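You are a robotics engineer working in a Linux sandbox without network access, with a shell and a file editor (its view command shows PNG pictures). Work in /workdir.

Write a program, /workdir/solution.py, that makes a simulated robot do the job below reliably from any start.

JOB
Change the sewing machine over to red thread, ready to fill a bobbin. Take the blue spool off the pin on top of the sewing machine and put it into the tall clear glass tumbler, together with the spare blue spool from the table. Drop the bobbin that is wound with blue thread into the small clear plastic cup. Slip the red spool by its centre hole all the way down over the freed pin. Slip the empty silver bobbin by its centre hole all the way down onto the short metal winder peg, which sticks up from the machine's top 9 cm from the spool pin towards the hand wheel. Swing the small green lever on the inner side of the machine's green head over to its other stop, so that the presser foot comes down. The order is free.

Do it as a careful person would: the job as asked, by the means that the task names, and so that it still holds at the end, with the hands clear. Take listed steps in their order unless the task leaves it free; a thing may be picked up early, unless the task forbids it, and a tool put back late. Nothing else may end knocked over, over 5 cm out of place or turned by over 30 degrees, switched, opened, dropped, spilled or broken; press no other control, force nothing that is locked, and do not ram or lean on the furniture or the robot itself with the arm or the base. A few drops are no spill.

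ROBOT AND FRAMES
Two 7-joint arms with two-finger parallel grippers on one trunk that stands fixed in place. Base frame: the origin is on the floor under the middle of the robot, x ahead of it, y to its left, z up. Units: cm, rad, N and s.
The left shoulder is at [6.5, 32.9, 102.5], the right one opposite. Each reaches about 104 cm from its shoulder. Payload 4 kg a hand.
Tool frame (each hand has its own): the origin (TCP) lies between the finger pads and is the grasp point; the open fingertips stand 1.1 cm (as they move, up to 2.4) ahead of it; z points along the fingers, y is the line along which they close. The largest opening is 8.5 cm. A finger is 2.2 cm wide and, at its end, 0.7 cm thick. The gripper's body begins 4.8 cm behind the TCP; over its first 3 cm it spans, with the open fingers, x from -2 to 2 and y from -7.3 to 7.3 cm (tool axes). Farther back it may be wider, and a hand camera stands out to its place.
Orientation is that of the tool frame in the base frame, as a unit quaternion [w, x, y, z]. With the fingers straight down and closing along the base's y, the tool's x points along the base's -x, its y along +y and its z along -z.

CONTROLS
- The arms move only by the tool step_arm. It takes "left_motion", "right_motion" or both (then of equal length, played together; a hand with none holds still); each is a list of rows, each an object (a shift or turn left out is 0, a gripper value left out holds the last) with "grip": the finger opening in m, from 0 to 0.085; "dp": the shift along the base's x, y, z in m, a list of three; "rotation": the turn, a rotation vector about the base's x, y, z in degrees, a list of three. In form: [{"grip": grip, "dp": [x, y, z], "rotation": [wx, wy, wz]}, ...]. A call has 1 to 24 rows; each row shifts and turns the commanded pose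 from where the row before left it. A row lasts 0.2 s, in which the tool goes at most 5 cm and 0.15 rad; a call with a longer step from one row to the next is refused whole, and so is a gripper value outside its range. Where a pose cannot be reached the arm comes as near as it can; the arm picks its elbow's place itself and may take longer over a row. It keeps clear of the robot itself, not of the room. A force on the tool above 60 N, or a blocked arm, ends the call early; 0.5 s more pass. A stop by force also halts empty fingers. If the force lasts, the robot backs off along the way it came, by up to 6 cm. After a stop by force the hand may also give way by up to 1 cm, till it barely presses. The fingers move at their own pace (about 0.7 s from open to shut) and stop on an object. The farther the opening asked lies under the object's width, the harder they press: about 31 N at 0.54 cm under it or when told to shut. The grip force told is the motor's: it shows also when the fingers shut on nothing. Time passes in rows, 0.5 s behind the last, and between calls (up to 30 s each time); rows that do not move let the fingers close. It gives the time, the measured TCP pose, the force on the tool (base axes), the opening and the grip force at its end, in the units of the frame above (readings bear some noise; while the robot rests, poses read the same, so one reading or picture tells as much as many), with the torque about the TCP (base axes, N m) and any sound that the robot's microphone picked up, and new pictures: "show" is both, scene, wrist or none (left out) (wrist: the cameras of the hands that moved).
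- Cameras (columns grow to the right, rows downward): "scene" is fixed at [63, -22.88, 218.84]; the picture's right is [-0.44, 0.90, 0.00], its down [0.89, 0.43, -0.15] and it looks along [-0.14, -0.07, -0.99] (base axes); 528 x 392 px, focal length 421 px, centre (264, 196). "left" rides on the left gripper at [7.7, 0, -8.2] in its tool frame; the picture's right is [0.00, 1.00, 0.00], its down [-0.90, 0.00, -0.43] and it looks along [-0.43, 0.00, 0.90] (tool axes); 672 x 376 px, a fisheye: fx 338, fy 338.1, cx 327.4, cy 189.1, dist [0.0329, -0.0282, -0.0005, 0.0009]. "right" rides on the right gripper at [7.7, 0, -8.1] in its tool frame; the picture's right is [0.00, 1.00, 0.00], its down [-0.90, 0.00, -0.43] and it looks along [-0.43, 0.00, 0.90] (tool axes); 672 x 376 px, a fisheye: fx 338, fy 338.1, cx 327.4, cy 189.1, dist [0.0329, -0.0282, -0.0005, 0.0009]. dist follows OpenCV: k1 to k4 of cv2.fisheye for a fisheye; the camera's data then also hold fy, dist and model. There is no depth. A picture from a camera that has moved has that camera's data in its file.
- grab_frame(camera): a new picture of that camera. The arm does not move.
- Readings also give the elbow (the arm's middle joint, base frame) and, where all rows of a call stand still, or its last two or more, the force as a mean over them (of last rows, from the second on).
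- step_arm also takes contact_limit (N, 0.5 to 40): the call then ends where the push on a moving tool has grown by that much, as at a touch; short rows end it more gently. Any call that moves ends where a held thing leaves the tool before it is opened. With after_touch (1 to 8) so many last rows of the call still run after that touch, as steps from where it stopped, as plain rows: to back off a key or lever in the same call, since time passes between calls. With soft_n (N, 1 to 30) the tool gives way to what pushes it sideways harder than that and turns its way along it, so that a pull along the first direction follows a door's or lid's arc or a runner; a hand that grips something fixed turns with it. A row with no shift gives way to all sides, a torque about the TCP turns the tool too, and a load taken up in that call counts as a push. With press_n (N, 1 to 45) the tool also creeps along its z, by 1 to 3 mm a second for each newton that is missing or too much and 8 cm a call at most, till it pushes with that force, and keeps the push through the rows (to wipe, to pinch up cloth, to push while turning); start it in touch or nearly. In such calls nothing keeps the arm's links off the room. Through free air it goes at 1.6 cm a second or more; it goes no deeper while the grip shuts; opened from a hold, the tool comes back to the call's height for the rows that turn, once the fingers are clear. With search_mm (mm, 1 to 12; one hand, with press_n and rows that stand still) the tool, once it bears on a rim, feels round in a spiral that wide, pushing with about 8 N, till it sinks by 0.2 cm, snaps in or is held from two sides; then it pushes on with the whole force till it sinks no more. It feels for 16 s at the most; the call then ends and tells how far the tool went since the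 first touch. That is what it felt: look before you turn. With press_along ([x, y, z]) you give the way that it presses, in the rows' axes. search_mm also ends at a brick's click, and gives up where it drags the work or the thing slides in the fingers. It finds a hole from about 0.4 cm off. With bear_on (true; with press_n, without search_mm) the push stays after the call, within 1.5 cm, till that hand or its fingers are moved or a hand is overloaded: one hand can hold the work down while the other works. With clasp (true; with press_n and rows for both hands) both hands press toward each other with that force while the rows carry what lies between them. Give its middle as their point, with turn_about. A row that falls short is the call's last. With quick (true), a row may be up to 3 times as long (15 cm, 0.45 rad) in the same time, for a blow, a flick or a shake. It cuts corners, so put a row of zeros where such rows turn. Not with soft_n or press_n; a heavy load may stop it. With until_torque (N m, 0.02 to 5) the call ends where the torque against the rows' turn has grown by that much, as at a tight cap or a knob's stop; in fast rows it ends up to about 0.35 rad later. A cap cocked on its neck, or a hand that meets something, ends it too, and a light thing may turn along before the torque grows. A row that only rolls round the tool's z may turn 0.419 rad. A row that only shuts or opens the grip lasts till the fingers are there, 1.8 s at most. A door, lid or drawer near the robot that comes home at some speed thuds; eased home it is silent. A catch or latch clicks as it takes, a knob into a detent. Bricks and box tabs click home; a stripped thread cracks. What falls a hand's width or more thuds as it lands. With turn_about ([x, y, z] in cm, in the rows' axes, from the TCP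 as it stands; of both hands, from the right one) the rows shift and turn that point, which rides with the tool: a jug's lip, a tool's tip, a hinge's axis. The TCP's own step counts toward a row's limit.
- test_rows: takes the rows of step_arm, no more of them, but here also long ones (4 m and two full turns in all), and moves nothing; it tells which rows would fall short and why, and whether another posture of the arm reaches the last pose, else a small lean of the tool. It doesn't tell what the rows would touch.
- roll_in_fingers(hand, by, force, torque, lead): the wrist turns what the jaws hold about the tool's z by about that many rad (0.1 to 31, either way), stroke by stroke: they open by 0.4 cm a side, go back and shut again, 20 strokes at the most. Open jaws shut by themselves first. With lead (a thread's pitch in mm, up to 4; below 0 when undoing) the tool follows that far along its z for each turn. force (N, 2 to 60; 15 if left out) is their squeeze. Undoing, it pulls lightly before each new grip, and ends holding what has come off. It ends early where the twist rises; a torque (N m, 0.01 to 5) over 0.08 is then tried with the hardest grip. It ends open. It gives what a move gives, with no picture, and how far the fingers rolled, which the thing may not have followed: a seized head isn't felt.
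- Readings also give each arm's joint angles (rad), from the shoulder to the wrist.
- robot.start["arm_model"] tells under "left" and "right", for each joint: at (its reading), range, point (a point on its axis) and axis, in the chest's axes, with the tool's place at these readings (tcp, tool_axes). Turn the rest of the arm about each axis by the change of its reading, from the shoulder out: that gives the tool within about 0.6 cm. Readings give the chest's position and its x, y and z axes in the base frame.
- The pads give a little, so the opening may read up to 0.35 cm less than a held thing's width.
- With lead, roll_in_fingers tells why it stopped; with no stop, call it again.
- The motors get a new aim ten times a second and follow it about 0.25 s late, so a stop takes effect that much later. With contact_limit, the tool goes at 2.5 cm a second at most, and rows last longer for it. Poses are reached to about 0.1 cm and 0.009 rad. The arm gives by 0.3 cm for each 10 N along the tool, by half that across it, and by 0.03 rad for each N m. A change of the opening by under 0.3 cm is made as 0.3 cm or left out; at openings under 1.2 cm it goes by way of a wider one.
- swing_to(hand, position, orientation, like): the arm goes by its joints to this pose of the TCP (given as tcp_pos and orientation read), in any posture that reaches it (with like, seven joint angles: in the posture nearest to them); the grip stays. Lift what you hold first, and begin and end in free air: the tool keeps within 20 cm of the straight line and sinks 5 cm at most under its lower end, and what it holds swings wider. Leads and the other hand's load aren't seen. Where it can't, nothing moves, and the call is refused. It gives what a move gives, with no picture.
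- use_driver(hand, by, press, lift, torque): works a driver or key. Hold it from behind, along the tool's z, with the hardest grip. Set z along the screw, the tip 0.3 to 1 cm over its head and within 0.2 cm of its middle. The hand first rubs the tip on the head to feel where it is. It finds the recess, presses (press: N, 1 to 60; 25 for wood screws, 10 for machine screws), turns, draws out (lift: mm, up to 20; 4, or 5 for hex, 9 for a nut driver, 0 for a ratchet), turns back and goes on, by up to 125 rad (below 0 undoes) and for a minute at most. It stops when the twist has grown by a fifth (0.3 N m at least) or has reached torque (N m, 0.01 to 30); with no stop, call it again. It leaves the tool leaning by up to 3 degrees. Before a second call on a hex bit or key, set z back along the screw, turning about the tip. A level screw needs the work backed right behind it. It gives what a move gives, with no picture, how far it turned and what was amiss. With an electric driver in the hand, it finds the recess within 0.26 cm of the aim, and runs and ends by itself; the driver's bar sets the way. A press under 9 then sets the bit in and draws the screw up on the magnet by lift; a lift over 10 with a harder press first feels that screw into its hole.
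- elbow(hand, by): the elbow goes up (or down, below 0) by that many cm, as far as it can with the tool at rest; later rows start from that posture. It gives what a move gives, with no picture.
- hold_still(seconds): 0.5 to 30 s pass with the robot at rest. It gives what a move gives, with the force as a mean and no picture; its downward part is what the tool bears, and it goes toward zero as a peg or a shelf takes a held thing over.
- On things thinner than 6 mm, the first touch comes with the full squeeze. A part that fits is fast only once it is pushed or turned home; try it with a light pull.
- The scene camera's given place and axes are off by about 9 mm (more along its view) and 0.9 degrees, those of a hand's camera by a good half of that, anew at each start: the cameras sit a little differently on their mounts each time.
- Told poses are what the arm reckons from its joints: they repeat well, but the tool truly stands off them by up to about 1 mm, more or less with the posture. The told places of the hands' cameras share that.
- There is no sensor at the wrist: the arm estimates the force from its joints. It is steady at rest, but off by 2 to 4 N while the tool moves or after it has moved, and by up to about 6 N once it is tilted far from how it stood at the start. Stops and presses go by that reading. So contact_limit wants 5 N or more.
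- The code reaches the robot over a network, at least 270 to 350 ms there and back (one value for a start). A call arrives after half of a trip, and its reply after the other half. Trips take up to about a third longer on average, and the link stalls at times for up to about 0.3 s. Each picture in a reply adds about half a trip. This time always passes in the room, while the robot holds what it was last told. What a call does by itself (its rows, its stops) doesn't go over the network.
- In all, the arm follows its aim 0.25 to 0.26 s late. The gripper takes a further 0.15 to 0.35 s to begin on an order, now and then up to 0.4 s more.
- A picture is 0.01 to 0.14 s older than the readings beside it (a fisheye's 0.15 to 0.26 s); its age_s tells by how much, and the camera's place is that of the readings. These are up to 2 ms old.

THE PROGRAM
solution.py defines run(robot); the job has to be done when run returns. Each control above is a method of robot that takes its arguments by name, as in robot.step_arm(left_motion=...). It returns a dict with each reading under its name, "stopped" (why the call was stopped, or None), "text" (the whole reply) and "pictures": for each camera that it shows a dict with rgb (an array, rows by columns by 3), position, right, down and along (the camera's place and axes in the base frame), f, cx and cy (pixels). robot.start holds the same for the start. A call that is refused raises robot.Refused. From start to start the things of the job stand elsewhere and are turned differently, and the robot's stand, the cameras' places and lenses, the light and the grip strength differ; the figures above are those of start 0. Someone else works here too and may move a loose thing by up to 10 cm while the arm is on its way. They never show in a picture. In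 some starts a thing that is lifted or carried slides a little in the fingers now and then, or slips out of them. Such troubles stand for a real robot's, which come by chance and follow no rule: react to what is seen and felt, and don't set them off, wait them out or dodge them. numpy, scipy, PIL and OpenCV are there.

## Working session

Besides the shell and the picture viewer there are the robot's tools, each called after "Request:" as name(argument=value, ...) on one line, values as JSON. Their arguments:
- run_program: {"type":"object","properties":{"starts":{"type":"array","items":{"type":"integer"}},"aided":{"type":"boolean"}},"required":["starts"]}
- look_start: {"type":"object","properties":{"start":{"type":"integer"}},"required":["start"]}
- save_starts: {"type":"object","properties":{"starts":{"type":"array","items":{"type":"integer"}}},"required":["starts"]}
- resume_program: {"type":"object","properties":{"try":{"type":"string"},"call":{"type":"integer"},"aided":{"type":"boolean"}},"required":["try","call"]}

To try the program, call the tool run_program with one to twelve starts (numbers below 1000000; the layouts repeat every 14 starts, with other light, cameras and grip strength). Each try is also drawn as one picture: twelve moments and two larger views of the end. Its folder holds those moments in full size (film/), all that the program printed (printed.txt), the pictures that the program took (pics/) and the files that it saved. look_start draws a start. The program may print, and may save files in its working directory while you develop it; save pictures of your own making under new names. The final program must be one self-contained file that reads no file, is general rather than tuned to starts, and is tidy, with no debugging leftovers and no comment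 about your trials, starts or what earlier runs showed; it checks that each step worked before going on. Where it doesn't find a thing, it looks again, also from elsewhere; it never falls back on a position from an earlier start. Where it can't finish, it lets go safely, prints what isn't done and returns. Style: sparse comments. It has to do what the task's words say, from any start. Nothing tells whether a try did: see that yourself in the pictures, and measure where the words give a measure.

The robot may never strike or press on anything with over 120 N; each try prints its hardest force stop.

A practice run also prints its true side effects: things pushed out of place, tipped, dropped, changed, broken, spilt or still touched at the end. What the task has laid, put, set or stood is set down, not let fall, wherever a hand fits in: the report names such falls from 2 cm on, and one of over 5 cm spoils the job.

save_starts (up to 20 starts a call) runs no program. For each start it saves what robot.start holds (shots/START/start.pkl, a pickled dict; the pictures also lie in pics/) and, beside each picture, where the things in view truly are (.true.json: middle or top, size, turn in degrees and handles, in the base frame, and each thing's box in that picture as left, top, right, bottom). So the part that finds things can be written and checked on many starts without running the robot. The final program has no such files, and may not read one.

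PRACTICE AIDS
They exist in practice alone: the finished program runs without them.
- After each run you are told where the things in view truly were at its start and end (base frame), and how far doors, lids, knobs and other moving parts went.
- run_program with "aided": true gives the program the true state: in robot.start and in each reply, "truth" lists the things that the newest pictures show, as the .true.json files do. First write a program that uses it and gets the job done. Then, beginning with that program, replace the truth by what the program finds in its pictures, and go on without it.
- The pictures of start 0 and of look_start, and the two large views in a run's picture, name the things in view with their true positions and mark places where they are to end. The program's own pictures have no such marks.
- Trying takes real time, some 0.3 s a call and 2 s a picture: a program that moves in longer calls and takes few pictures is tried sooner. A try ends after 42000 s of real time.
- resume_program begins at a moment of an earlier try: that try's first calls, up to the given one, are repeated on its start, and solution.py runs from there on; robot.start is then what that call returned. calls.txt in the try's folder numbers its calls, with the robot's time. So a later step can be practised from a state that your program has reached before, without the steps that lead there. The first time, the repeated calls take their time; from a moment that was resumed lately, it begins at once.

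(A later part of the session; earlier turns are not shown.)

```bash
cd /workdir/dev; ./rep.sh 058; grep -n "drop_bobbin" -A32 ../runs/058_start1039/trace.txt | cut -c1-170; cat parts/30_arm.py
```

```text
== 058_start1039 end t 442.4 taps 5
140:drop_bobbin t 366.3
141-    choose ([('r', 25), ('r', 10)], ('right', 25)) cpu0.6
142-pick blue bobbin right tilt25 t 366.3
143-    reach right az -91 q [-0.67  0.98 -1.    1.06  1.22  1.54 -1.78] cpu0.4
144-  [44] t376 fetch.pick.approach r cpu0.2: tumbler blue_bobbin yaw 0.6
145-  [45] t380 fetch.pick.approach r cpu0.3: blue_bobbin yaw 0.6
146-    feel False left [-0.02  0.02  0.01] cpu0.0
147-    load[46] [-0.5  -0.03  2.17] pitch 25.0 change [-0.02 -0.03 -0.01] 0.0 op 1.84
148-    reach right az -91 q [-0.52  0.99 -0.99  1.05  1.2   1.59 -1.9 ] cpu0.2
149-    load[47] [-0.5  -0.05  2.17] pitch 25.0 change [-0.   -0.02  0.  ] 0.0 op 1.84
150:  [47] t392 run.drop_bobbin.approach r cpu0.2: cup yaw 0.6
151-    load[48] [-0.48 -0.02  2.18] pitch 25.0 change [0.02 0.03 0.01] 0.0 op 1.84
152:  [48] t396 run.drop_bobbin.approach r cpu0.4:  yaw 0.6
153-    feel False left [ 0.01 -0.02 -0.05] cpu0.0
154-    load[49] [-0.5  -0.02  2.17] pitch 25.0 change [-0.02  0.   -0.01] 0.0 op 1.84
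155:  [49] t401 run.drop_bobbin.check_unmoved r cpu0.2: cup yaw 0.6
156-    let_go (array([ 65.41, -59.02,  84.75]), 2.51) cpu0.0
157-    reach right az -91 q [-0.31  0.98 -0.88  1.15  1.32  1.67 -2.12] cpu0.1
158:  [50] t411 drop_bobbin.verify.view r cpu0.0: tumbler cup yaw 0.6
159-    verify True cpu0.2
160-lower_foot t 410.7
161-    reach right az -90 q [-1.06  0.38 -1.    1.94  1.37  1.33 -2.08] cpu0.3
162-    feel False left [-0.05 -0.02  0.02] cpu0.0
163-    creep True left [-0.06 -0.01  2.5 ] lag [-0.06 -0.02  0.39] F [-2.5 -0.7  4.8] cpu0.0
164-    park right cpu0.0
165-mounts [[ 0.    0.    0.    0.    0.    0.  ]
166- [-0.33 -0.97  2.89 -0.64  0.17 -0.47]] end t 442.4


# ---------------------------------------------------------------- moving the arms

@dataclass(eq=False)
class Option:
    """One way to do a step: the hand's poses, of which the first lies in free air."""
    poses: list
    cost: float = 0.0

    def change_to(self, other):
        (p0, r0), (p1, r1) = self.poses[2], other.poses[2]
        return np.hypot(np.linalg.norm(p1 - p0), 4 * np.linalg.norm(turn_between(r0, r1)))


@dataclass
class Ways:
    """The options for a step, the fingers' opening in it, and what they may come close to."""
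    options: list
    opening: float = None
    skip: tuple = ()


@dataclass
class Plan:
    option: Option
    posture: np.ndarray
    cost: float
    route: list = None


def raised(pose, by):
    return pose[0] + by * UP, pose[1]


def paths(options):
    """Positions and axes at short intervals along each option."""
    p, r = (np.array([[pose[k] for pose in option.poses] for option in options]) for k in (0, 1))
    legs = [glide(p[:, k], r[:, k], p[:, k + 1], r[:, k + 1], 3.0) for k in range(p.shape[1] - 1)]
    return [np.concatenate(part, 1) for part in zip((p[:, :1], r[:, :1]), *legs)]


class Link:
    """The robot, with its latest readings."""

    def __init__(self, robot):
        self.robot, self.last = robot, robot.start

    def call(self, control, **arguments):
        try:
            self.last = getattr(self.robot, control)(**arguments)
        except self.robot.Refused as refusal:
            raise NoWay(str(refusal)) from refusal
        return self.last

    def frame(self, camera):
        return self.robot.grab_frame(camera=camera)['pictures'][camera]


class Arm:
    """Plans and makes one arm's moves, while the other arm rests in the posture it began in."""

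    def __init__(self, link, world, index):
        self.link, self.world, self.index, self.side = link, world, index, ('left', 'right')[index]
        start = link.robot.start
        self.chain = Chain(start['arm_model'][self.side], np.array(start['chest position']))
        self.aim = self.rest_pose = self.pose
        self.rest = self.q
        self.other = self.load = None
        self.random = np.random.default_rng(0)

    def reading(self, name):
        return np.array(self.link.last[f'{self.side}_{name}'])

    @property
    def pose(self):
        w, x, y, z = self.reading('orientation')
        return self.reading('tcp_pos'), Rotation.from_quat([x, y, z, w]).as_matrix()

    @property
    def q(self):
        return self.reading('joint angles')

    @property
    def opening(self):
        return float(self.reading('opening'))

    def resting_joints(self):
        """Shoulder, elbow, wrist and TCP of the resting arm."""
        tcp, _, points, _ = self.chain.forward(self.rest[None])
        return np.vstack([points[0, [1, 3, 5]], tcp])

    def hand_gap(self, p, r, spheres, skip=()):
        centres = p[..., None, :] + spheres[:, :3] @ np.swapaxes(r, -1, -2)
        return (self.world.gap(centres, skip) - spheres[:, 3]).min(-1)

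    def travel_gap(self, p, r):
        """Clearance of hand and load from all that is known, and from whatever may stand on the table."""
        spheres = hand_spheres(self.opening)
        if self.load:
            kind = self.load.kind
            ends = [self.load.centre + s * max(kind.height / 2 - 1, 0) * self.load.axis for s in (-1, 1)]
            spheres = np.vstack([spheres, [(*end, kind.radius + 0.3) for end in ends]])
        lowest = (p[..., 2:] + r[..., 2, :] @ spheres[:, :3].T - spheres[:, 3]).min(-1)
        return np.minimum(self.hand_gap(p, r, spheres), lowest - TRAVEL_Z)

    def body_gap(self, q):
        """Clearance of the links from the room, and of links and hand from the robot itself."""
        p, r, points, _ = self.chain.forward(q)
        links, radii = Chain.link_spheres(points)
        gap = (self.world.gap(links) - radii).min(1)
        hand = p[:, None] + np.array([[0, 0, -4], [0, 0, -13], [0, 0, -22], [8, 0, -10]]) @ np.swapaxes(r, 1, 2)
        body, radii = np.concatenate([links, hand], 1), np.r_[radii, 7.5, 6, 6, 7]
        gap = np.minimum(gap, (box_gap(body, ROBOT_BOXES) - radii).min(1))
        shoulder = self.chain.shoulder
        for end in (shoulder - 30 * UP, points[:, 3:4]):
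            gap = np.minimum(gap, (segment_gap(body[:, -4:], shoulder, end) - radii[-4:] - 7).min(1))
        line = [self.other.chain.shoulder - 30 * UP, *self.other.resting_joints()]
        for a, b, radius in zip(line, line[1:], (7, 8, 8, 12)):
            gap = np.minimum(gap, (segment_gap(body, a, b) - radii - radius).min(1))
        return gap

    def rehearse(self, q, p, r):
        """Follows each row of poses from its posture: the cost (inf where it fails), the last postures."""
        q, worst = q.copy(), np.zeros(len(q))
        for k in range(p.shape[1]):
            live = np.isfinite(worst)
            if not live.any():
                break
            moved, miss = self.chain.follow(q[live], p[live, k], r[live, k], 3)
            slack, gap = self.chain.slack(moved), self.body_gap(moved)
            jump = np.abs(moved - q[live]).max(1)
            cost = 6 * np.maximum(0.35 - slack, 0) + 0.3 * np.maximum(5 - gap, 0) + 4 * np.maximum(jump - 0.25, 0)
            cost[(miss > 0.01) | (slack < 0) | (gap < 0) | (jump > 0.6)] = np.inf
            worst[live], q[live] = np.maximum(worst[live], cost), moved
        return worst, q

    def travel_cost(self, q):
        way = np.abs(q - self.q)
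        return 0.5 * way.max(-1) + 0.2 * way.sum(-1)

    def option_costs(self, ways, p, r):
        """What each option costs for the hand alone; inf where it would hit something."""
        spheres = hand_spheres(ways.opening or self.opening)
        gap = self.hand_gap(p, r, spheres, ways.skip).min(1)
        crowding = np.maximum(2 - self.hand_gap(p, r, spheres[PAD_SPHERES:], ways.skip).min(1), 0)
        cost = [option.cost for option in ways.options] + 0.8 * crowding - 25 * np.minimum(gap, 0)
        return np.where(gap > -0.2, cost, np.inf)

    def is_clear(self, ways, option):
        spheres = hand_spheres(ways.opening or self.opening)
        return self.hand_gap(*paths([option]), spheres, ways.skip).min() > -0.4

    def plans(self, ways):
        """The workable options with their postures, cheapest first."""
        if not ways.options:
            return []
        p, r = paths(ways.options)
        cost = self.option_costs(ways, p, r)
        free = np.flatnonzero(np.isfinite(cost))
        q, owner = self.chain.postures(p[free, 0], r[free, 0])
        owner = free[owner]
        total = cost[owner] + self.travel_cost(q)
        best = np.argsort(total)[:600]
        q, owner = q[best], owner[best]
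        total = total[best] + self.rehearse(q, p[owner], r[owner])[0] + 0.5
        return [Plan(ways.options[owner[k]], q[k], total[k]) for k in np.argsort(total) if np.isfinite(total[k])]

    def effort(self, ways):
        return min((plan.cost for plan in self.plans(ways)), default=np.inf)

    def routes_to(self, p1, r1):
        """Straight moves from here to a pose: direct, or over a raised level."""
        p0, r0 = self.aim
        yield [(p1, r1)]
        front = self.world.axes[:, 1]
        for level in (100, 108, 116, 124):
            a, b = (np.r_[p[:2], max(p[2], level)] for p in (p0, p1))
            if level > min(p0[2], p1[2]):
                yield [(a, r0), (b, r1), (p1, r1)]
                ahead = [p + front * max(24 - self.world.to_machine(p)[1], 0) for p in (a, b)]
                yield [(a, r0), (ahead[0], r0), (ahead[1], r1), (b, r1), (p1, r1)]

    def keeps_clear(self, p, r, goal, margin):
        """Whether the hand keeps the margin, which shrinks toward both ends of its way."""
        here = min(self.travel_gap(*self.aim), 0) + np.linalg.norm(p - self.aim[0], axis=1) / 4
        there = np.linalg.norm(p - goal, axis=1) / 4
        return bool(np.all(self.travel_gap(p, r) > np.minimum(np.minimum(here, there), margin) - 0.2))

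    def straight_plan(self, ways, option):
        """A plan that gets to the option by straight moves, if there is one."""
        p, r = paths([option])
        for route in self.routes_to(*option.poses[0]):
            stops = [self.aim] + route
            way = [np.concatenate(part) for part in zip(*(glide(*a, *b) for a, b in zip(stops, stops[1:])))]
            if self.keeps_clear(*way, p[0, 0], 1.7):
                strain, end = self.rehearse(self.q[None], way[0][None], way[1][None])
                cost = strain / 3 + self.rehearse(end, p, r)[0] + self.travel_cost(end)
                cost += self.option_costs(replace(ways, options=[option]), p, r)
                if np.isfinite(cost[0]):
                    return Plan(option, end[0], cost[0], route)
        return None

    def swing_is_clear(self, q0, q1, goal):
        shares = np.linspace(0, 1, int(np.abs(q1 - q0).max() / 0.05) + 2)[1:, None]
        q = q0 + shares * (q1 - q0)
        return np.all(self.body_gap(q) > -0.3) and self.keeps_clear(*self.chain.forward(q)[:2], goal, 3.0)

    def joint_route(self, posture):
        """Postures that lead clear of everything to the given one, by as few detours as will do."""
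        goal = self.chain.forward(posture[None])[0][0]
        if self.swing_is_clear(self.q, posture, goal):
            return [posture]
        ends = []
        for q in (self.q, posture):
            p, r = self.chain.forward(q[None])[:2]
            back = unit(np.r_[self.chain.shoulder[:2] - p[0, :2], 0])
            high, miss = self.chain.follow(q[None], p + 10 * UP + 6 * back, r, 8)
            good = miss[0] < 0.01 and self.chain.slack(high)[0] > 0 and self.swing_is_clear(q, high[0], goal)
            ends.append(high[0] if good else q)
        if self.swing_is_clear(*ends, goal):
            return ends + [posture]
        vias = ends[0] + self.random.uniform(0.2, 0.8, (600, 1)) * (ends[1] - ends[0])
        vias += self.random.normal(size=(600, 7)) * self.random.uniform(0.1, 0.8, (600, 1))
        good = (self.body_gap(vias) > 1) & (self.travel_gap(*self.chain.forward(vias)[:2]) > 4)
        vias = vias[good & (self.chain.slack(vias) > 0) & (np.abs(vias[:, 5]) > 0.2)]
        length = sum(np.linalg.norm((vias - q) * [2, 2, 2, 2, 1, 1, 1], axis=1) for q in ends)
        for via in vias[np.argsort(length)][:120]:
            if self.swing_is_clear(ends[0], via, goal) and self.swing_is_clear(via, ends[1], goal):
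                return [ends[0], via, ends[1], posture]
        return None

    def swing(self, posture, pose=None):
        """A wide swing is made in parts, none of which may end with the wrist straight."""
        if pose is None and np.abs(posture - self.q).max() < 0.01:
            return
        way = np.linspace(self.q, posture, 21)
        p, r = self.chain.forward(way)[:2]
        stray = np.linalg.norm(p - np.linspace(p[0], p[-1], 21), axis=1).max()
        if stray > 12 or p[:, 2].min() < min(p[0, 2], p[-1, 2]) - 3:
            self.swing(max(way[[10, 8, 12, 6, 14]], key=lambda q: min(abs(q[5]), 0.25)))
            self.swing(posture, pose)
            return
        if self.load and self.q[5] * posture[5] < 0:
            self.flip_wrist(posture)
        p, r = pose or (p[-1], r[-1])
        x, y, z, w = Rotation.from_matrix(r).as_quat().tolist()
        self.link.call('swing_to', hand=self.side, position=p.tolist(), orientation=[w, x, y, z], like=posture.tolist())
        self.aim = (p, r)
        self.check_arrival()

    def flip_wrist(self, posture):
        """The robot swings no load through a straight wrist, so rows do that part of the way to the posture."""
        way = np.tile(self.q + (posture - self.q) * self.q[5] / (self.q[5] - posture[5]), (3, 1))
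        way[:, 5] = np.clip([self.q[5], 0, posture[5]], -0.12, 0.12)
        p, r = self.chain.forward(way)[:2]
        if self.travel_gap(p, r).min() < 0:
            raise NoWay('there is no room to flip the wrist')
        self.swing(way[0])
        self.move(*zip(p[1:], r[1:]))

    def swing_round(self, posture, pose):
        route = self.joint_route(posture)
        if route is None:
            raise NoWay('no clear way leads there')
        for q in route[:-1]:
            self.swing(q)
        self.swing(posture, pose)

    def reach(self, ways):
        """Brings the hand to the first pose of the best option, and returns that option."""
        plans = self.plans(ways)
        straight = [self.straight_plan(ways, option) for option in list(dict.fromkeys(p.option for p in plans))[:4]]
        setting_out = self.aim
        for plan in sorted(plans[:8] + [plan for plan in straight if plan], key=lambda plan: plan.cost):
            if plan.route and self.aim is setting_out:
                self.move(*plan.route)
                return plan.option
            with suppress(NoWay):
                self.swing_round(plan.posture, plan.option.poses[0])
                return plan.option
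        raise NoWay('no clear way leads there')

    def back_off(self):
        """Leaves tight quarters, straight up or else backward."""
        p, r = self.aim
        for way in (UP, -r[:, 2]):
            path = p + np.arange(0, 25, 0.5)[:, None] * way
            free, gaps = self.travel_gap(path, r) > 1, self.hand_gap(path, r, hand_spheres(self.opening))
            end = np.argmax(free)
            if free[end] and gaps[:end + 1].min() > min(gaps[0], 0) - 0.3:
                self.move((path[end], r), shift=1.5)
                return

    def park(self):
        self.back_off()
        try:
            self.swing_round(self.rest, self.rest_pose)
        except NoWay:
            self.reach(Ways([Option([(self.rest_pose[0], tool_axes(azimuth, 0))]) for azimuth in AZIMUTHS]))
            self.rest, self.rest_pose = self.q, self.aim

    def check_arrival(self):
        stopped = self.link.last['stopped']
        p, r = self.pose
        if stopped or np.linalg.norm(p - self.aim[0]) > 0.8 or np.linalg.norm(turn_between(r, self.aim[1])) > 0.06:
            self.aim = (p, r)
            raise Trouble(f'the {self.side} hand did not arrive: {stopped}')

    def rows(self, poses, shift):
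        """Rows in the steps that the robot resolves, so that the aim stays its commanded pose."""
        rows = []
        for pose in poses:
            for p, r in zip(*glide(*self.aim, *pose, shift)):
                step = np.round(p - self.aim[0], 2)
                spin = np.round(np.degrees(turn_between(self.aim[1], r)), 2)
                self.aim = (self.aim[0] + step, turn(rad(spin)) @ self.aim[1])
                rows.append({'dp': (step / 100).tolist(), 'rotation': spin.tolist()})
        return rows

    def play(self, rows, **limits):
        """Tells whether the rows were stopped; a load that is gone is a trouble."""
        stopped = any(self.link.call('step_arm', **{f'{self.side}_motion': rows[k:k + 24]}, **limits)['stopped']
                      for k in range(0, len(rows), 24))
        if stopped:
            self.aim = self.pose
        if self.load and self.opening < 0.7 * self.load.grip_width:
            raise Trouble(f'the {self.load.kind.name} left the fingers')
        return stopped

    def move(self, *poses, shift=4.0):
        self.play(self.rows(poses, shift))
        self.check_arrival()

    def feel(self, *poses, limit=8.0):
        """A slow move that ends at a touch; tells whether there was one."""
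        return self.play(self.rows(poses, 0.5), contact_limit=limit)

    def press(self, *places, shift=0.25):
        """Aims at places that the hand may be kept from, and returns where it rests."""
        if self.play(self.rows([(place, self.aim[1]) for place in places], shift) + [{}]):
            raise Trouble(f'the {self.side} hand was stopped: {self.link.last["stopped"]}')
        return self.pose[0]

    def creep(self, goal, give, step):
        """Goes down step by step till the hand lags behind by give more than before; tells whether it did."""
        lag = self.pose[0][2] - self.aim[0][2]
        places = glide(*self.aim, goal, self.aim[1], step)[0]
        return any(self.press(place)[2] - place[2] > lag + give for place in places)

    def ease(self):
        """Stops pressing down."""
        self.press(np.r_[self.aim[0][:2], self.pose[0][2]], shift=0.5)

    def grip(self, opening):
        self.link.call('step_arm', **{f'{self.side}_motion': [{'grip': float(opening) / 100}]})
```

```bash
cd /workdir; ls runs | tail -30; ls runs/058_start1039; cat dev/parts/t_spin.py; df -h /workdir | tail -1; for d in runs/057_*; do echo $d; grep -n "spin\|tap " $d/trace.txt | cut -c1-150 | head -50; done
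```

```text
051_start1026
051_start1027
051_start1029
051_start1030
051_start1031
051_start1032
052_start1023
053_start1031
054_start1033
054_start1034
054_start1035
054_start1036
054_start1037
054_start1038
055_start1037
056_start1039
056_start1040
056_start1041
056_start1042
056_start1043
056_start1044
056_start1045
056_start1046
056_start1047
056_start1048
056_start1049
056_start1050
057_start1045
057_start1049
058_start1039
calls.txt
film
film.png
log.pkl
pics
printed.txt
solution.py
trace.txt


_press2 = Arm.press
def _press3(self, *a, **k):
    r = _old_press(self, *a, **k)
    if self.load:
        T = self.link.robot.grab_frame(camera=self.side).get('truth') or []
        s = [t['now'] for t in T if 'spindle' in t['name']] or [t['yaw'] for t in T if t['name'] == 'bobbin winder']
        held = self.load.carried_by(*self.pose); u = _true(T, held)
        print('      spin', s, 'foot', held.foot - JOB[0].peg.top, 'lag', r - self.aim[0], self.reading('wrist_force'), u and (u['tilt'], u['yaw']), 't', self.link.last['t'])
    return r
Arm.press = _press3
def _work(self):
    self.attempt(self.survey); self.attempt(self.mount_bobbin); return []
Job.work = _work
/dev/vda        252G  6.9G   75G   9% /
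runs/057_start1045
32:      spin [0.0] foot [0.18 0.02 2.55] lag [ 0.01  0.03 -0.  ] [ 1.8  0.3 -0.1] (0, -36.0) t 77.8
33:      spin [0.0] foot [0.15 0.   2.45] lag [-0.02  0.01  0.05] [ 1.1  1.  -0.3] (0, -36.0) t 79.5
34:      spin [0.0] foot [0.17 0.02 2.27] lag [0.   0.03 0.01] [ 1.1  1.6 -0.4] (0, -36.0) t 81.1
35:      spin [0.0] foot [0.17 0.03 2.09] lag [ 0.    0.04 -0.02] [ 1.4  1.3 -0.1] (0, -36.0) t 82.8
36:      spin [0.0] foot [0.17 0.02 2.01] lag [0.   0.03 0.04] [ 1.1  1.  -0.3] (0, -36.0) t 84.4
37:      spin [0.0] foot [0.17 0.02 1.8 ] lag [ 0.    0.03 -0.02] [ 0.8  0.9 -0.6] (0, -36.0) t 86.0
38:      spin [0.0] foot [0.18 0.02 1.79] lag [0.01 0.03 0.11] [1.1 0.6 1.7] (0, -36.0) t 87.7
39:      spin [0.1] foot [0.18 0.03 1.78] lag [0.01 0.04 0.25] [0.5 0.9 4.2] (0, -36.0) t 89.3
40:      spin [1.6] foot [0.19 0.02 1.74] lag [0.01 0.04 0.35] [0.1 1.  7.4] (2, -34.0) t 91.0
42:      spin [-27.8] foot [ 0.05 -0.05  1.74] lag [ 0.04 -0.02  0.35] [1.8 1.7 5.3] (2, -34.0) t 94.5
43:      spin [-9.0] foot [ 0.01 -0.04  1.67] lag [ 0.03 -0.04  0.34] [0.9 0.5 5.9] (0, -13.0) t 98.1
44:      spin [-8.9] foot [ 0.02 -0.04  1.66] lag [ 0.04 -0.03  0.7 ] [-1.3  1.4 13.5] (1, -13.0) t 99.9
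45:      spin [-10.9] foot [ 0.07 -0.08  0.91] lag [ 0.08 -0.08  0.34] [ 2.9 -1.7  6.4] (0, -13.0) t 101.8
46:      spin [-10.8] foot [ 0.1  -0.09  0.49] lag [ 0.11 -0.09  0.3 ] [ 2.7 -0.9  6.1] (0, -13.0) t 103.7
47:      spin [-10.8] foot [ 0.08 -0.09  0.13] lag [ 0.09 -0.09  0.32] [ 2.4 -0.2  5.7] (0, -13.0) t 105.5
48:      spin [-10.8] foot [ 0.05 -0.07 -0.11] lag [ 0.07 -0.07  0.45] [ 3.  -0.2  7.1] (0, -13.0) t 107.3
49:      spin [-11.0] foot [ 0.06 -0.08 -0.12] lag [ 0.07 -0.07  0.82] [ 1.4  1.2 14.9] (0, -14.0) t 109.2
50:      spin [-11.6] foot [ 0.08 -0.1  -0.19] lag [ 0.09 -0.07  1.12] [-0.9  2.4 22. ] (0, -14.0) t 111.0
53:      spin [-11.7] foot [ 0.04  0.03 -0.18] lag [ 0.1  -0.1   0.03] [ 5.  -0.7 -1.2] (1, -14.0) t 114.9
runs/057_start1049
40:      spin [0.0] foot [ 0.16 -0.01  2.51] lag [-0.01 -0.02 -0.04] [0.9 0.2 1.1] (0, -119.0) t 113.5
41:      spin [0.0] foot [ 0.15 -0.    2.42] lag [-0.02 -0.01  0.02] [0.9 0.3 1.4] (0, -119.0) t 115.3
42:      spin [0.0] foot [ 0.15 -0.02  2.28] lag [-0.02 -0.03  0.02] [1.1 0.3 1.4] (0, -119.0) t 117.2
43:      spin [0.0] foot [ 0.17 -0.02  2.08] lag [-0.   -0.03 -0.03] [0.8 0.2 1.2] (0, -119.0) t 119.0
44:      spin [0.0] foot [ 0.15 -0.02  1.97] lag [-0.02 -0.03 -0.  ] [ 1.  -0.5  1.6] (0, -119.0) t 120.8
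45:      spin [0.0] foot [ 0.16 -0.02  1.77] lag [-0.01 -0.03 -0.05] [1.  0.  1.4] (0, -119.0) t 122.6
46:      spin [0.2] foot [0.21 0.01 1.77] lag [0.03 0.01 0.09] [1.5 0.3 2.9] (0, -119.0) t 124.5
47:      spin [0.2] foot [0.19 0.02 1.76] lag [0.01 0.01 0.23] [1.2 0.4 5.5] (0, -119.0) t 126.2
49:      spin [-1.1] foot [ 0.05 -0.02  1.77] lag [ 0.04 -0.03  0.3 ] [-0.1  0.7  4.2] (0, -119.0) t 129.8
50:      spin [-2.8] foot [ 0.01 -0.02  1.77] lag [ 0.03 -0.05  0.36] [0.  0.9 5.8] (0, -119.0) t 133.4
51:      spin [-2.6] foot [0.01 0.07 1.77] lag [0.01 0.01 0.42] [-0.7  0.6  5.8] (0, -119.0) t 137.2
52:      spin [-3.0] foot [0.05 0.04 1.77] lag [ 0.01 -0.02  0.48] [0.6 0.7 5.5] (0, -119.0) t 141.1
53:      spin [-6.4] foot [-0.06  0.    1.58] lag [-0.   -0.01  0.35] [ 0.3 -1.1  4. ] (0, -119.0) t 145.2
54:      spin [-6.4] foot [-0.04  0.03  1.43] lag [-0.    0.01  0.57] [ 0.3 -1.   6.8] (0, -119.0) t 147.2
55:      spin [-6.4] foot [-0.04  0.04  1.35] lag [-0.    0.03  0.86] [ 0.3 -1.1  8.7] (1, -119.0) t 149.3
58:      spin [-6.4] foot [-0.05  0.02  1.03] lag [-0.03  0.02  0.91] [-0.4 -1.1  8.8] (1, -119.0) t 153.2
59:      spin [-6.4] foot [-0.05  0.02  0.64] lag [-0.02  0.02  0.9 ] [ 0.4 -1.   8.9] (1, -119.0) t 155.2
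60:      spin [-6.4] foot [-0.06  0.05  0.25] lag [-0.03  0.04  0.88] [ 0.6 -1.2  8.9] (1, -119.0) t 157.2
61:      spin [-6.4] foot [-0.04  0.02 -0.03] lag [-0.02  0.02  0.97] [-0.1 -0.9  9.4] (1, -119.0) t 159.2
62:      spin [-6.4] foot [-0.04  0.02 -0.03] lag [-0.03  0.02  1.35] [-0.1 -0.5 13.7] (1, -119.0) t 161.2
63:      spin [-6.3] foot [-0.04  0.02 -0.05] lag [-0.04  0.02  1.69] [ 0.1 -0.8 16.4] (0, -118.0) t 163.2
66:      spin [-6.4] foot [-0.03  0.02 -0.05] lag [0.01 0.02 0.02] [ 1.5 -1.2  2.3] (0, -119.0) t 167.6
```

```bash
cd /workdir/dev; cat parts/10_pic.py parts/20_kin.py
```

```text
# ---------------------------------------------------------------- pictures

class Picture:
    """A camera's picture; mount is the shift and turn by which its told pose is off."""

    def __init__(self, data, mount=np.zeros(6), arm=None):
        self.rgb = data['rgb'].astype(np.float32)
        self.hand, self.load, self.world = arm and (*arm.pose, arm.opening), arm and arm.load, arm and arm.world
        axes = Rotation.from_matrix(np.column_stack([data[k] for k in ('right', 'down', 'along')])).as_matrix()
        self.told = np.array(data['position']), axes
        self.position, self.axes = data['position'] + axes @ mount[:3], axes @ turn(mount[3:])
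        self.focal = np.array([data['f'], data.get('fy', data['f'])])
        self.middle = np.array([data['cx'], data['cy']])
        self.angles = np.linspace(0, 1.4, 1401)
        self.spread = np.tan(self.angles)
        if data.get('model') == 'fisheye':
            self.spread = self.angles * np.polyval([*data['dist'][::-1], 1], self.angles ** 2)

    def distance(self, points):
        return np.linalg.norm(points - self.position, axis=-1)

    def project(self, points):
        local = (points - self.position) @ self.axes
        off = np.hypot(local[..., :1], local[..., 1:2]) + 1e-9
        spread = np.interp(np.arctan2(off, local[..., 2:]), self.angles, self.spread)
        return self.middle + self.focal * local[..., :2] * spread / off

    def frames(self, points):
        pixels = self.project(points)
        return np.all((pixels > 2) & (pixels < np.array(self.rgb.shape[1::-1]) - 3), -1)

    def shows(self, points):
        """Which points lie in the frame and not behind the tray, the camera's own fingers or what they hold."""
        p, r, opening = self.hand
        y, tip = opening / 2, finger_reach(opening)
        fingers = [(-1.1, 1.1, y, y + 0.8, tip - 4, tip), (-0.8, 0.8, y, y + 1.5, tip - 4, tip - 0.6),
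                   (-1.9, 1.9, y - 0.2, y + 3.2, -9, tip - 3.6), (-2, 2, 0, 7.3, -9, -4.4)]
        lengths = np.arange(3, 19, 0.15)
        local = (self.position + unit(points - self.position)[..., None, :] * lengths[:, None] - p) @ r
        blocked = self.load.gap(local) < 0.1 if self.load else False
        local[..., 1] = np.abs(local[..., 1])
        blocked |= box_gap(local, fingers) < 0.06
        blocked = (blocked & (lengths < self.distance(points)[..., None] - 0.1)).any(-1)
        share = (TRAY_UNDERSIDE - points[..., 2]) / (self.position[2] - points[..., 2])
        crossing = points + share[..., None] * (self.position - points)
        blocked |= (share > 0) & (share < 1) & (self.world.off_tray(crossing) == 0)
        return self.frames(points) & ~blocked

    def sample(self, pixels):
        flat = pixels.astype(np.float32).reshape(-1, pixels.shape[-2], 2)
        found = cv2.remap(self.rgb, flat, None, cv2.INTER_LINEAR, borderMode=cv2.BORDER_REPLICATE)
        return found.reshape(*pixels.shape[:-1], 3)

    def colours(self, points):
        """Logarithms of red, green and blue, so that their differences do not depend on the light."""
        return np.log(self.sample(self.project(points)) + 6)


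# ---------------------------------------------------------------- shapes and kinematics

PAD_SPHERES = 16


def finger_reach(opening):
    """How far the fingertips stand ahead of the TCP."""
    return np.sqrt(5.75 ** 2 - (opening / 2 - 0.57) ** 2) - 3.3


def hand_spheres(opening):
    """The hand as rows of x, y, z, radius in the tool frame, the pads first; the radii include a margin."""
    y, tip = opening / 2, finger_reach(opening)
    half = [(x, y + 0.35, tip - back, 0.42) for x in (-0.75, 0.75) for back in (0.35, 1.3, 2.3)]
    half += [(0, y + 0.9, tip - 1.3, 0.65), (0, y + 1.1, tip - 2.3, 0.8)]
    half += [(x, y + out, tip - back, 0.85) for x in (-0.7, 0.7) for out, back in ((0.8, 3.4), (1.6, 4.4))]
    knuckle = np.linspace([y + 2.5, tip - 5.3], [5.65 + 0.15 * y, -6.3 - 0.55 * y], 4)
    half += [(x, *place, 0.85) for x in (-0.7, 0.7) for place in knuckle]
    half += [(0, 4.3, -7.6, 2.0)] + [(x, y + 0.8, tip - 4.5, 0.8) for x in (-1.35, 1.35)] + [(0, y / 2 + 1, -5, 2.4)]
    half += [(8.4, 1.8, -10.3, 2.8), (6.3, 2.3, -16.3, 3.2)]
    middle = [(0, 0, -9.5, 4.6), (-3.8, 0, -10.6, 3.2)] + [(0, 0, z, 5.3) for z in (-14, -19, -25)]
    pads = np.array(half[:8])
    return np.vstack([pads, pads * [1, -1, 1, 1], half[8:], np.array(half[8:]) * [1, -1, 1, 1], middle])


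def finger_edges(opening):
    """Points on the outer edges of one finger, in the tool frame."""
    y, tip = opening / 2, finger_reach(opening)
    back = np.arange(0, 8, 0.1)
    edges = [(np.interp(back, [3.8, 3.9], [1.1, 1.35]), np.interp(back, [3.8, 4.7], [0.72, 3])),
             (np.interp(back, [3.8, 3.9], [0.75, 1.35]), np.interp(back, [0.5, 0.6, 3.9, 4.7], [0.72, 1.42, 1.42, 3]))]
    return np.vstack([np.column_stack([sign * x, y + out, tip - back]) for x, out in edges for sign in (-1, 1)])


def box_gap(points, boxes):
    boxes = np.asarray(boxes, np.float32)
    gap = np.full(points.shape[:-1], np.inf, np.float32)
    x, y, z = np.moveaxis(points.astype(np.float32), -1, 0)
    for box in boxes:
        square = 0
        for v, low, high in zip((x, y, z), box[0::2], box[1::2]):
            square = square + np.maximum(np.maximum(low - v, v - high), 0) ** 2
        gap = np.minimum(gap, square)
    return np.sqrt(gap)


def segment_gap(points, a, b):
    along = np.clip(np.sum((points - a) * (b - a), -1) / np.sum((b - a) ** 2, -1), 0, 1)
    return np.linalg.norm(points - a - along[..., None] * (b - a), axis=-1)


def glide(p0, r0, p1, r1, shift=4.0, angle=0.14):
    """Poses along straight moves, the first left out; a leading batch axis stays in front."""
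    spin = turn_between(r0, r1)
    n = int(np.ceil(max(np.linalg.norm(p1 - p0, axis=-1).max() / shift,
                        np.linalg.norm(spin, axis=-1).max() / angle, 1)))
    shares = np.arange(1, n + 1) / n
    return (np.stack([p0 + s * (p1 - p0) for s in shares], -2),
            np.stack([turn(s * spin) @ r0 for s in shares], -3))


class Chain:
    """Kinematics of one arm, for many postures at once."""

    def __init__(self, model, chest):
        self.low, self.high = np.array(model['range']).T
        self.points, self.axes = np.array(model['point']) + chest, unit(np.array(model['axis']))
        self.tcp = np.array(model['tcp']) + chest
        self.tool = Rotation.from_matrix(np.array(model['tool_axes']).T).as_matrix()
        stretched = self.forward(-np.array([model['at']]))
        self.tcp, self.tool, self.points, self.axes = (part[0] for part in stretched)
        self.shoulder = self.points[1]

    def forward(self, q):
        """TCP, tool axes, joint points and joint axes."""
        r, t = np.tile(np.eye(3), (len(q), 1, 1)), np.zeros((len(q), 3))
        points, axes = [], []
        for point, axis, angle in zip(self.points, self.axes, q.T):
            points.append(r @ point + t)
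            axes.append(r @ axis)
            k = np.cross(np.eye(3), axis)
            r = r @ (np.eye(3) + np.sin(angle)[:, None, None] * k + (1 - np.cos(angle))[:, None, None] * (k @ k))
            t = points[-1] - r @ point
        return r @ self.tcp + t, r @ self.tool, np.stack(points, 1), np.stack(axes, 1)

    def follow(self, q, p, r, rounds=2):
        """Least joint motion to the poses, as the robot makes it, and what is left of the way."""
        for _ in range(rounds):
            tcp, tool, points, axes = self.forward(q)
            error = np.hstack([(p - tcp) / 30, np.cross(tool, r, axis=-2).sum(-1) / 2])
            jac = np.concatenate([np.cross(axes, tcp[:, None] - points) / 30, axes], 2)
            gram = np.swapaxes(jac, 1, 2) @ jac + 1e-4 * np.eye(6)
            step = (jac @ np.linalg.solve(gram, error[..., None]))[..., 0]
            q = q + step / np.maximum(1, np.abs(step).max(1, keepdims=True) / 0.4)
        return q, np.linalg.norm(error, axis=1)

    def postures(self, p, r):
        """Postures with the elbow up for each pose, and the pose that each belongs to."""
        upper, fore = np.diff(self.points[[1, 3, 5], 2])
        swivels = rad(np.arange(-75, 76, 15))
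        owner = np.repeat(np.arange(len(p)), len(swivels))
        swivel = np.tile(swivels, len(p))[:, None]
        line = p[owner] - (self.tcp[2] - self.points[5, 2]) * r[owner, :, 2] - self.shoulder
        span = np.linalg.norm(line, axis=1, keepdims=True)
        keep = (span[:, 0] > 26) & (span[:, 0] < upper + fore - 0.2)
        owner, swivel, line, span = owner[keep], swivel[keep], line[keep], span[keep]
        if not len(owner):
            return np.zeros((0, 7)), owner
        along = (upper ** 2 - fore ** 2 + span ** 2) / (2 * span)
        side = unit(np.cross(UP, line))
        out = np.cos(swivel) * np.cross(unit(line), side) + np.sin(swivel) * side
        elbow = along * unit(line) + np.sqrt(upper ** 2 - along ** 2) * out
        a, b = unit(elbow), unit(line - elbow)
        hinge = unit(np.cross(a, b))
        top = Rotation.from_matrix(np.stack([np.cross(hinge, a), hinge, a], 2))
        low = np.stack([np.cross(hinge, b), hinge, b], 1)
        wrist = Rotation.from_matrix(low @ r[owner] @ self.tool.T)
        bend = np.arccos(np.sum(a * b, 1, keepdims=True))
        both = [[e, e * [1, -1, 1] + [np.pi, 0, np.pi]] for e in (top.as_euler('ZYZ'), wrist.as_euler('ZYZ'))]
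        q = np.vstack([np.hstack([s, bend, w]) for s in both[0] for w in both[1]])
        q = (q * np.sign(self.axes.sum(1)) + np.pi) % (2 * np.pi) - np.pi
        owner = np.tile(owner, 4)
        keep = self.slack(q) > 0
        q, miss = self.follow(q[keep], p[owner[keep]], r[owner[keep]], 4)
        return q[miss < 0.01], owner[keep][miss < 0.01]

    def slack(self, q):
        """How far the joints stay from their ends and the elbow from being straight."""
        return np.minimum(np.minimum(q - self.low, self.high - q).min(-1) - 0.08, q[..., 3] - 0.3)

    @staticmethod
    def link_spheres(points):
        shoulder, elbow, wrist = points[:, 1], points[:, 3], points[:, 5]
        centres = [shoulder + s * (elbow - shoulder) for s in np.linspace(0.2, 1, 6)]
        centres += [elbow + s * (wrist - elbow) for s in np.linspace(0.25, 1, 4)]
        return np.stack(centres, 1), np.array([7, 7, 7, 7, 7, 8.5, 6.5, 6.5, 6.5, 7])


@dataclass(eq=False)
class Thing:
    kind: Kind
    centre: np.ndarray = None
    axis: np.ndarray = field(default_factory=UP.copy)
    track: list = field(default_factory=list)

    @property
    def upright(self):
        return abs(self.axis[2]) > 0.9

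    @property
    def least_fit(self):
        return self.kind.least_fit if self.upright else self.kind.least_fit_lying

    @property
    def top(self):
        return self.centre + self.axis * self.kind.height / 2

    @property
    def foot(self):
        return self.centre - self.axis * self.kind.height / 2

    @property
    def spread(self):
        """How far it stands out from its middle, seen from above."""
        return self.kind.radius if self.upright else np.hypot(self.kind.radius, self.kind.height / 2)

    @property
    def grip_width(self):
        """Of a thing given in the tool frame, the width between the fingers."""
        return self.kind.height if abs(self.axis[1]) > 0.5 else 2 * self.kind.radius

    def gap(self, points):
        along = (points - self.centre) @ self.axis
        across = np.linalg.norm(points - self.centre - along[..., None] * self.axis, axis=-1)
        return np.hypot(np.maximum(np.abs(along) - self.kind.height / 2, 0), np.maximum(across - self.kind.radius, 0))

    def apart(self, other):
        return np.linalg.norm(self.centre - other.centre)

    def carried_by(self, p, r):
        return Thing(self.kind, p + r @ self.centre, r @ self.axis)

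    def seen_from(self, p, r):
        return Thing(self.kind, (self.centre - p) @ r, self.axis @ r)


def standing_on(kind, foot):
    return Thing(kind, foot + kind.height / 2 * UP)


def lying_on(kind, spot, azimuth):
    return Thing(kind, spot + 0.87 * kind.radius * UP, heading(azimuth))


class World:
    """Where the machine and the loose things are believed to be; doubt is how far off the machine may be."""

    def __init__(self):
        self.origin, self.yaw, self.doubt, self.things = np.zeros(3), 0.0, 0.0, []

    @property
    def axes(self):
        return turn(self.yaw * UP)

    def to_base(self, points):
        return np.asarray(points, float) @ self.axes.T + self.origin

    def to_machine(self, points):
        return (points - self.origin) @ self.axes

    def align(self, pin, peg):
        self.origin = pin * [1, 1, 0]
        self.yaw = azimuth_of(peg - pin) - azimuth_of(PEG_FOOT)

    def forget(self, thing):
        self.things = [other for other in self.things if other is not thing]

    def place(self, thing, found):
        self.forget(thing)
        self.things.append(thing)
        thing.centre, thing.axis, thing.track = found.centre, found.axis, []

    def gap(self, points, skip=()):
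        boxes = ROOM_BOXES + [box for name, box in MACHINE_BOXES.items() if name not in skip]
        gap = box_gap(self.to_machine(points), boxes) - self.doubt
        low = points[..., 2] < 125
        near, rest = points[low], gap[low]
        for thing in self.things:
            if thing not in skip:
                rest = np.minimum(rest, thing.gap(near))
        gap[low] = rest
        return gap

    def is_free(self, vessel, goal):
        """Whether the vessel has a straight way to the goal over bare table."""
        x, y, _ = self.to_machine(goal)
        way = np.linspace(vessel.centre, goal, 8)[1:]
        room = [self.off_tray(way), box_gap(self.to_machine(way), [MACHINE_BOXES['bed']])]
        room += [np.linalg.norm((way - thing.centre)[:, :2], axis=1) - thing.spread for thing in self.things
                 if thing.apart(vessel) > vessel.kind.radius]
        return bool(np.min(room) > vessel.kind.radius + 0.7 and -15 < x < 46 - vessel.kind.radius and 13 < y < 36)

    def off_tray(self, points):
        """How far the points lie from the tray, seen from above."""
        return box_gap(self.to_machine(points) * [1, 1, 0] + TRAY_EDGE * UP, [MACHINE_BOXES['tray']])

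    def hides(self, point, eye, skip=()):
        line = point + unit(eye - point) * np.arange(1.5, np.linalg.norm(eye - point), 0.5)[:, None]
        return bool(np.any(self.gap(line, ('pin', 'peg', *skip)) + self.doubt <= 1e-3))
```

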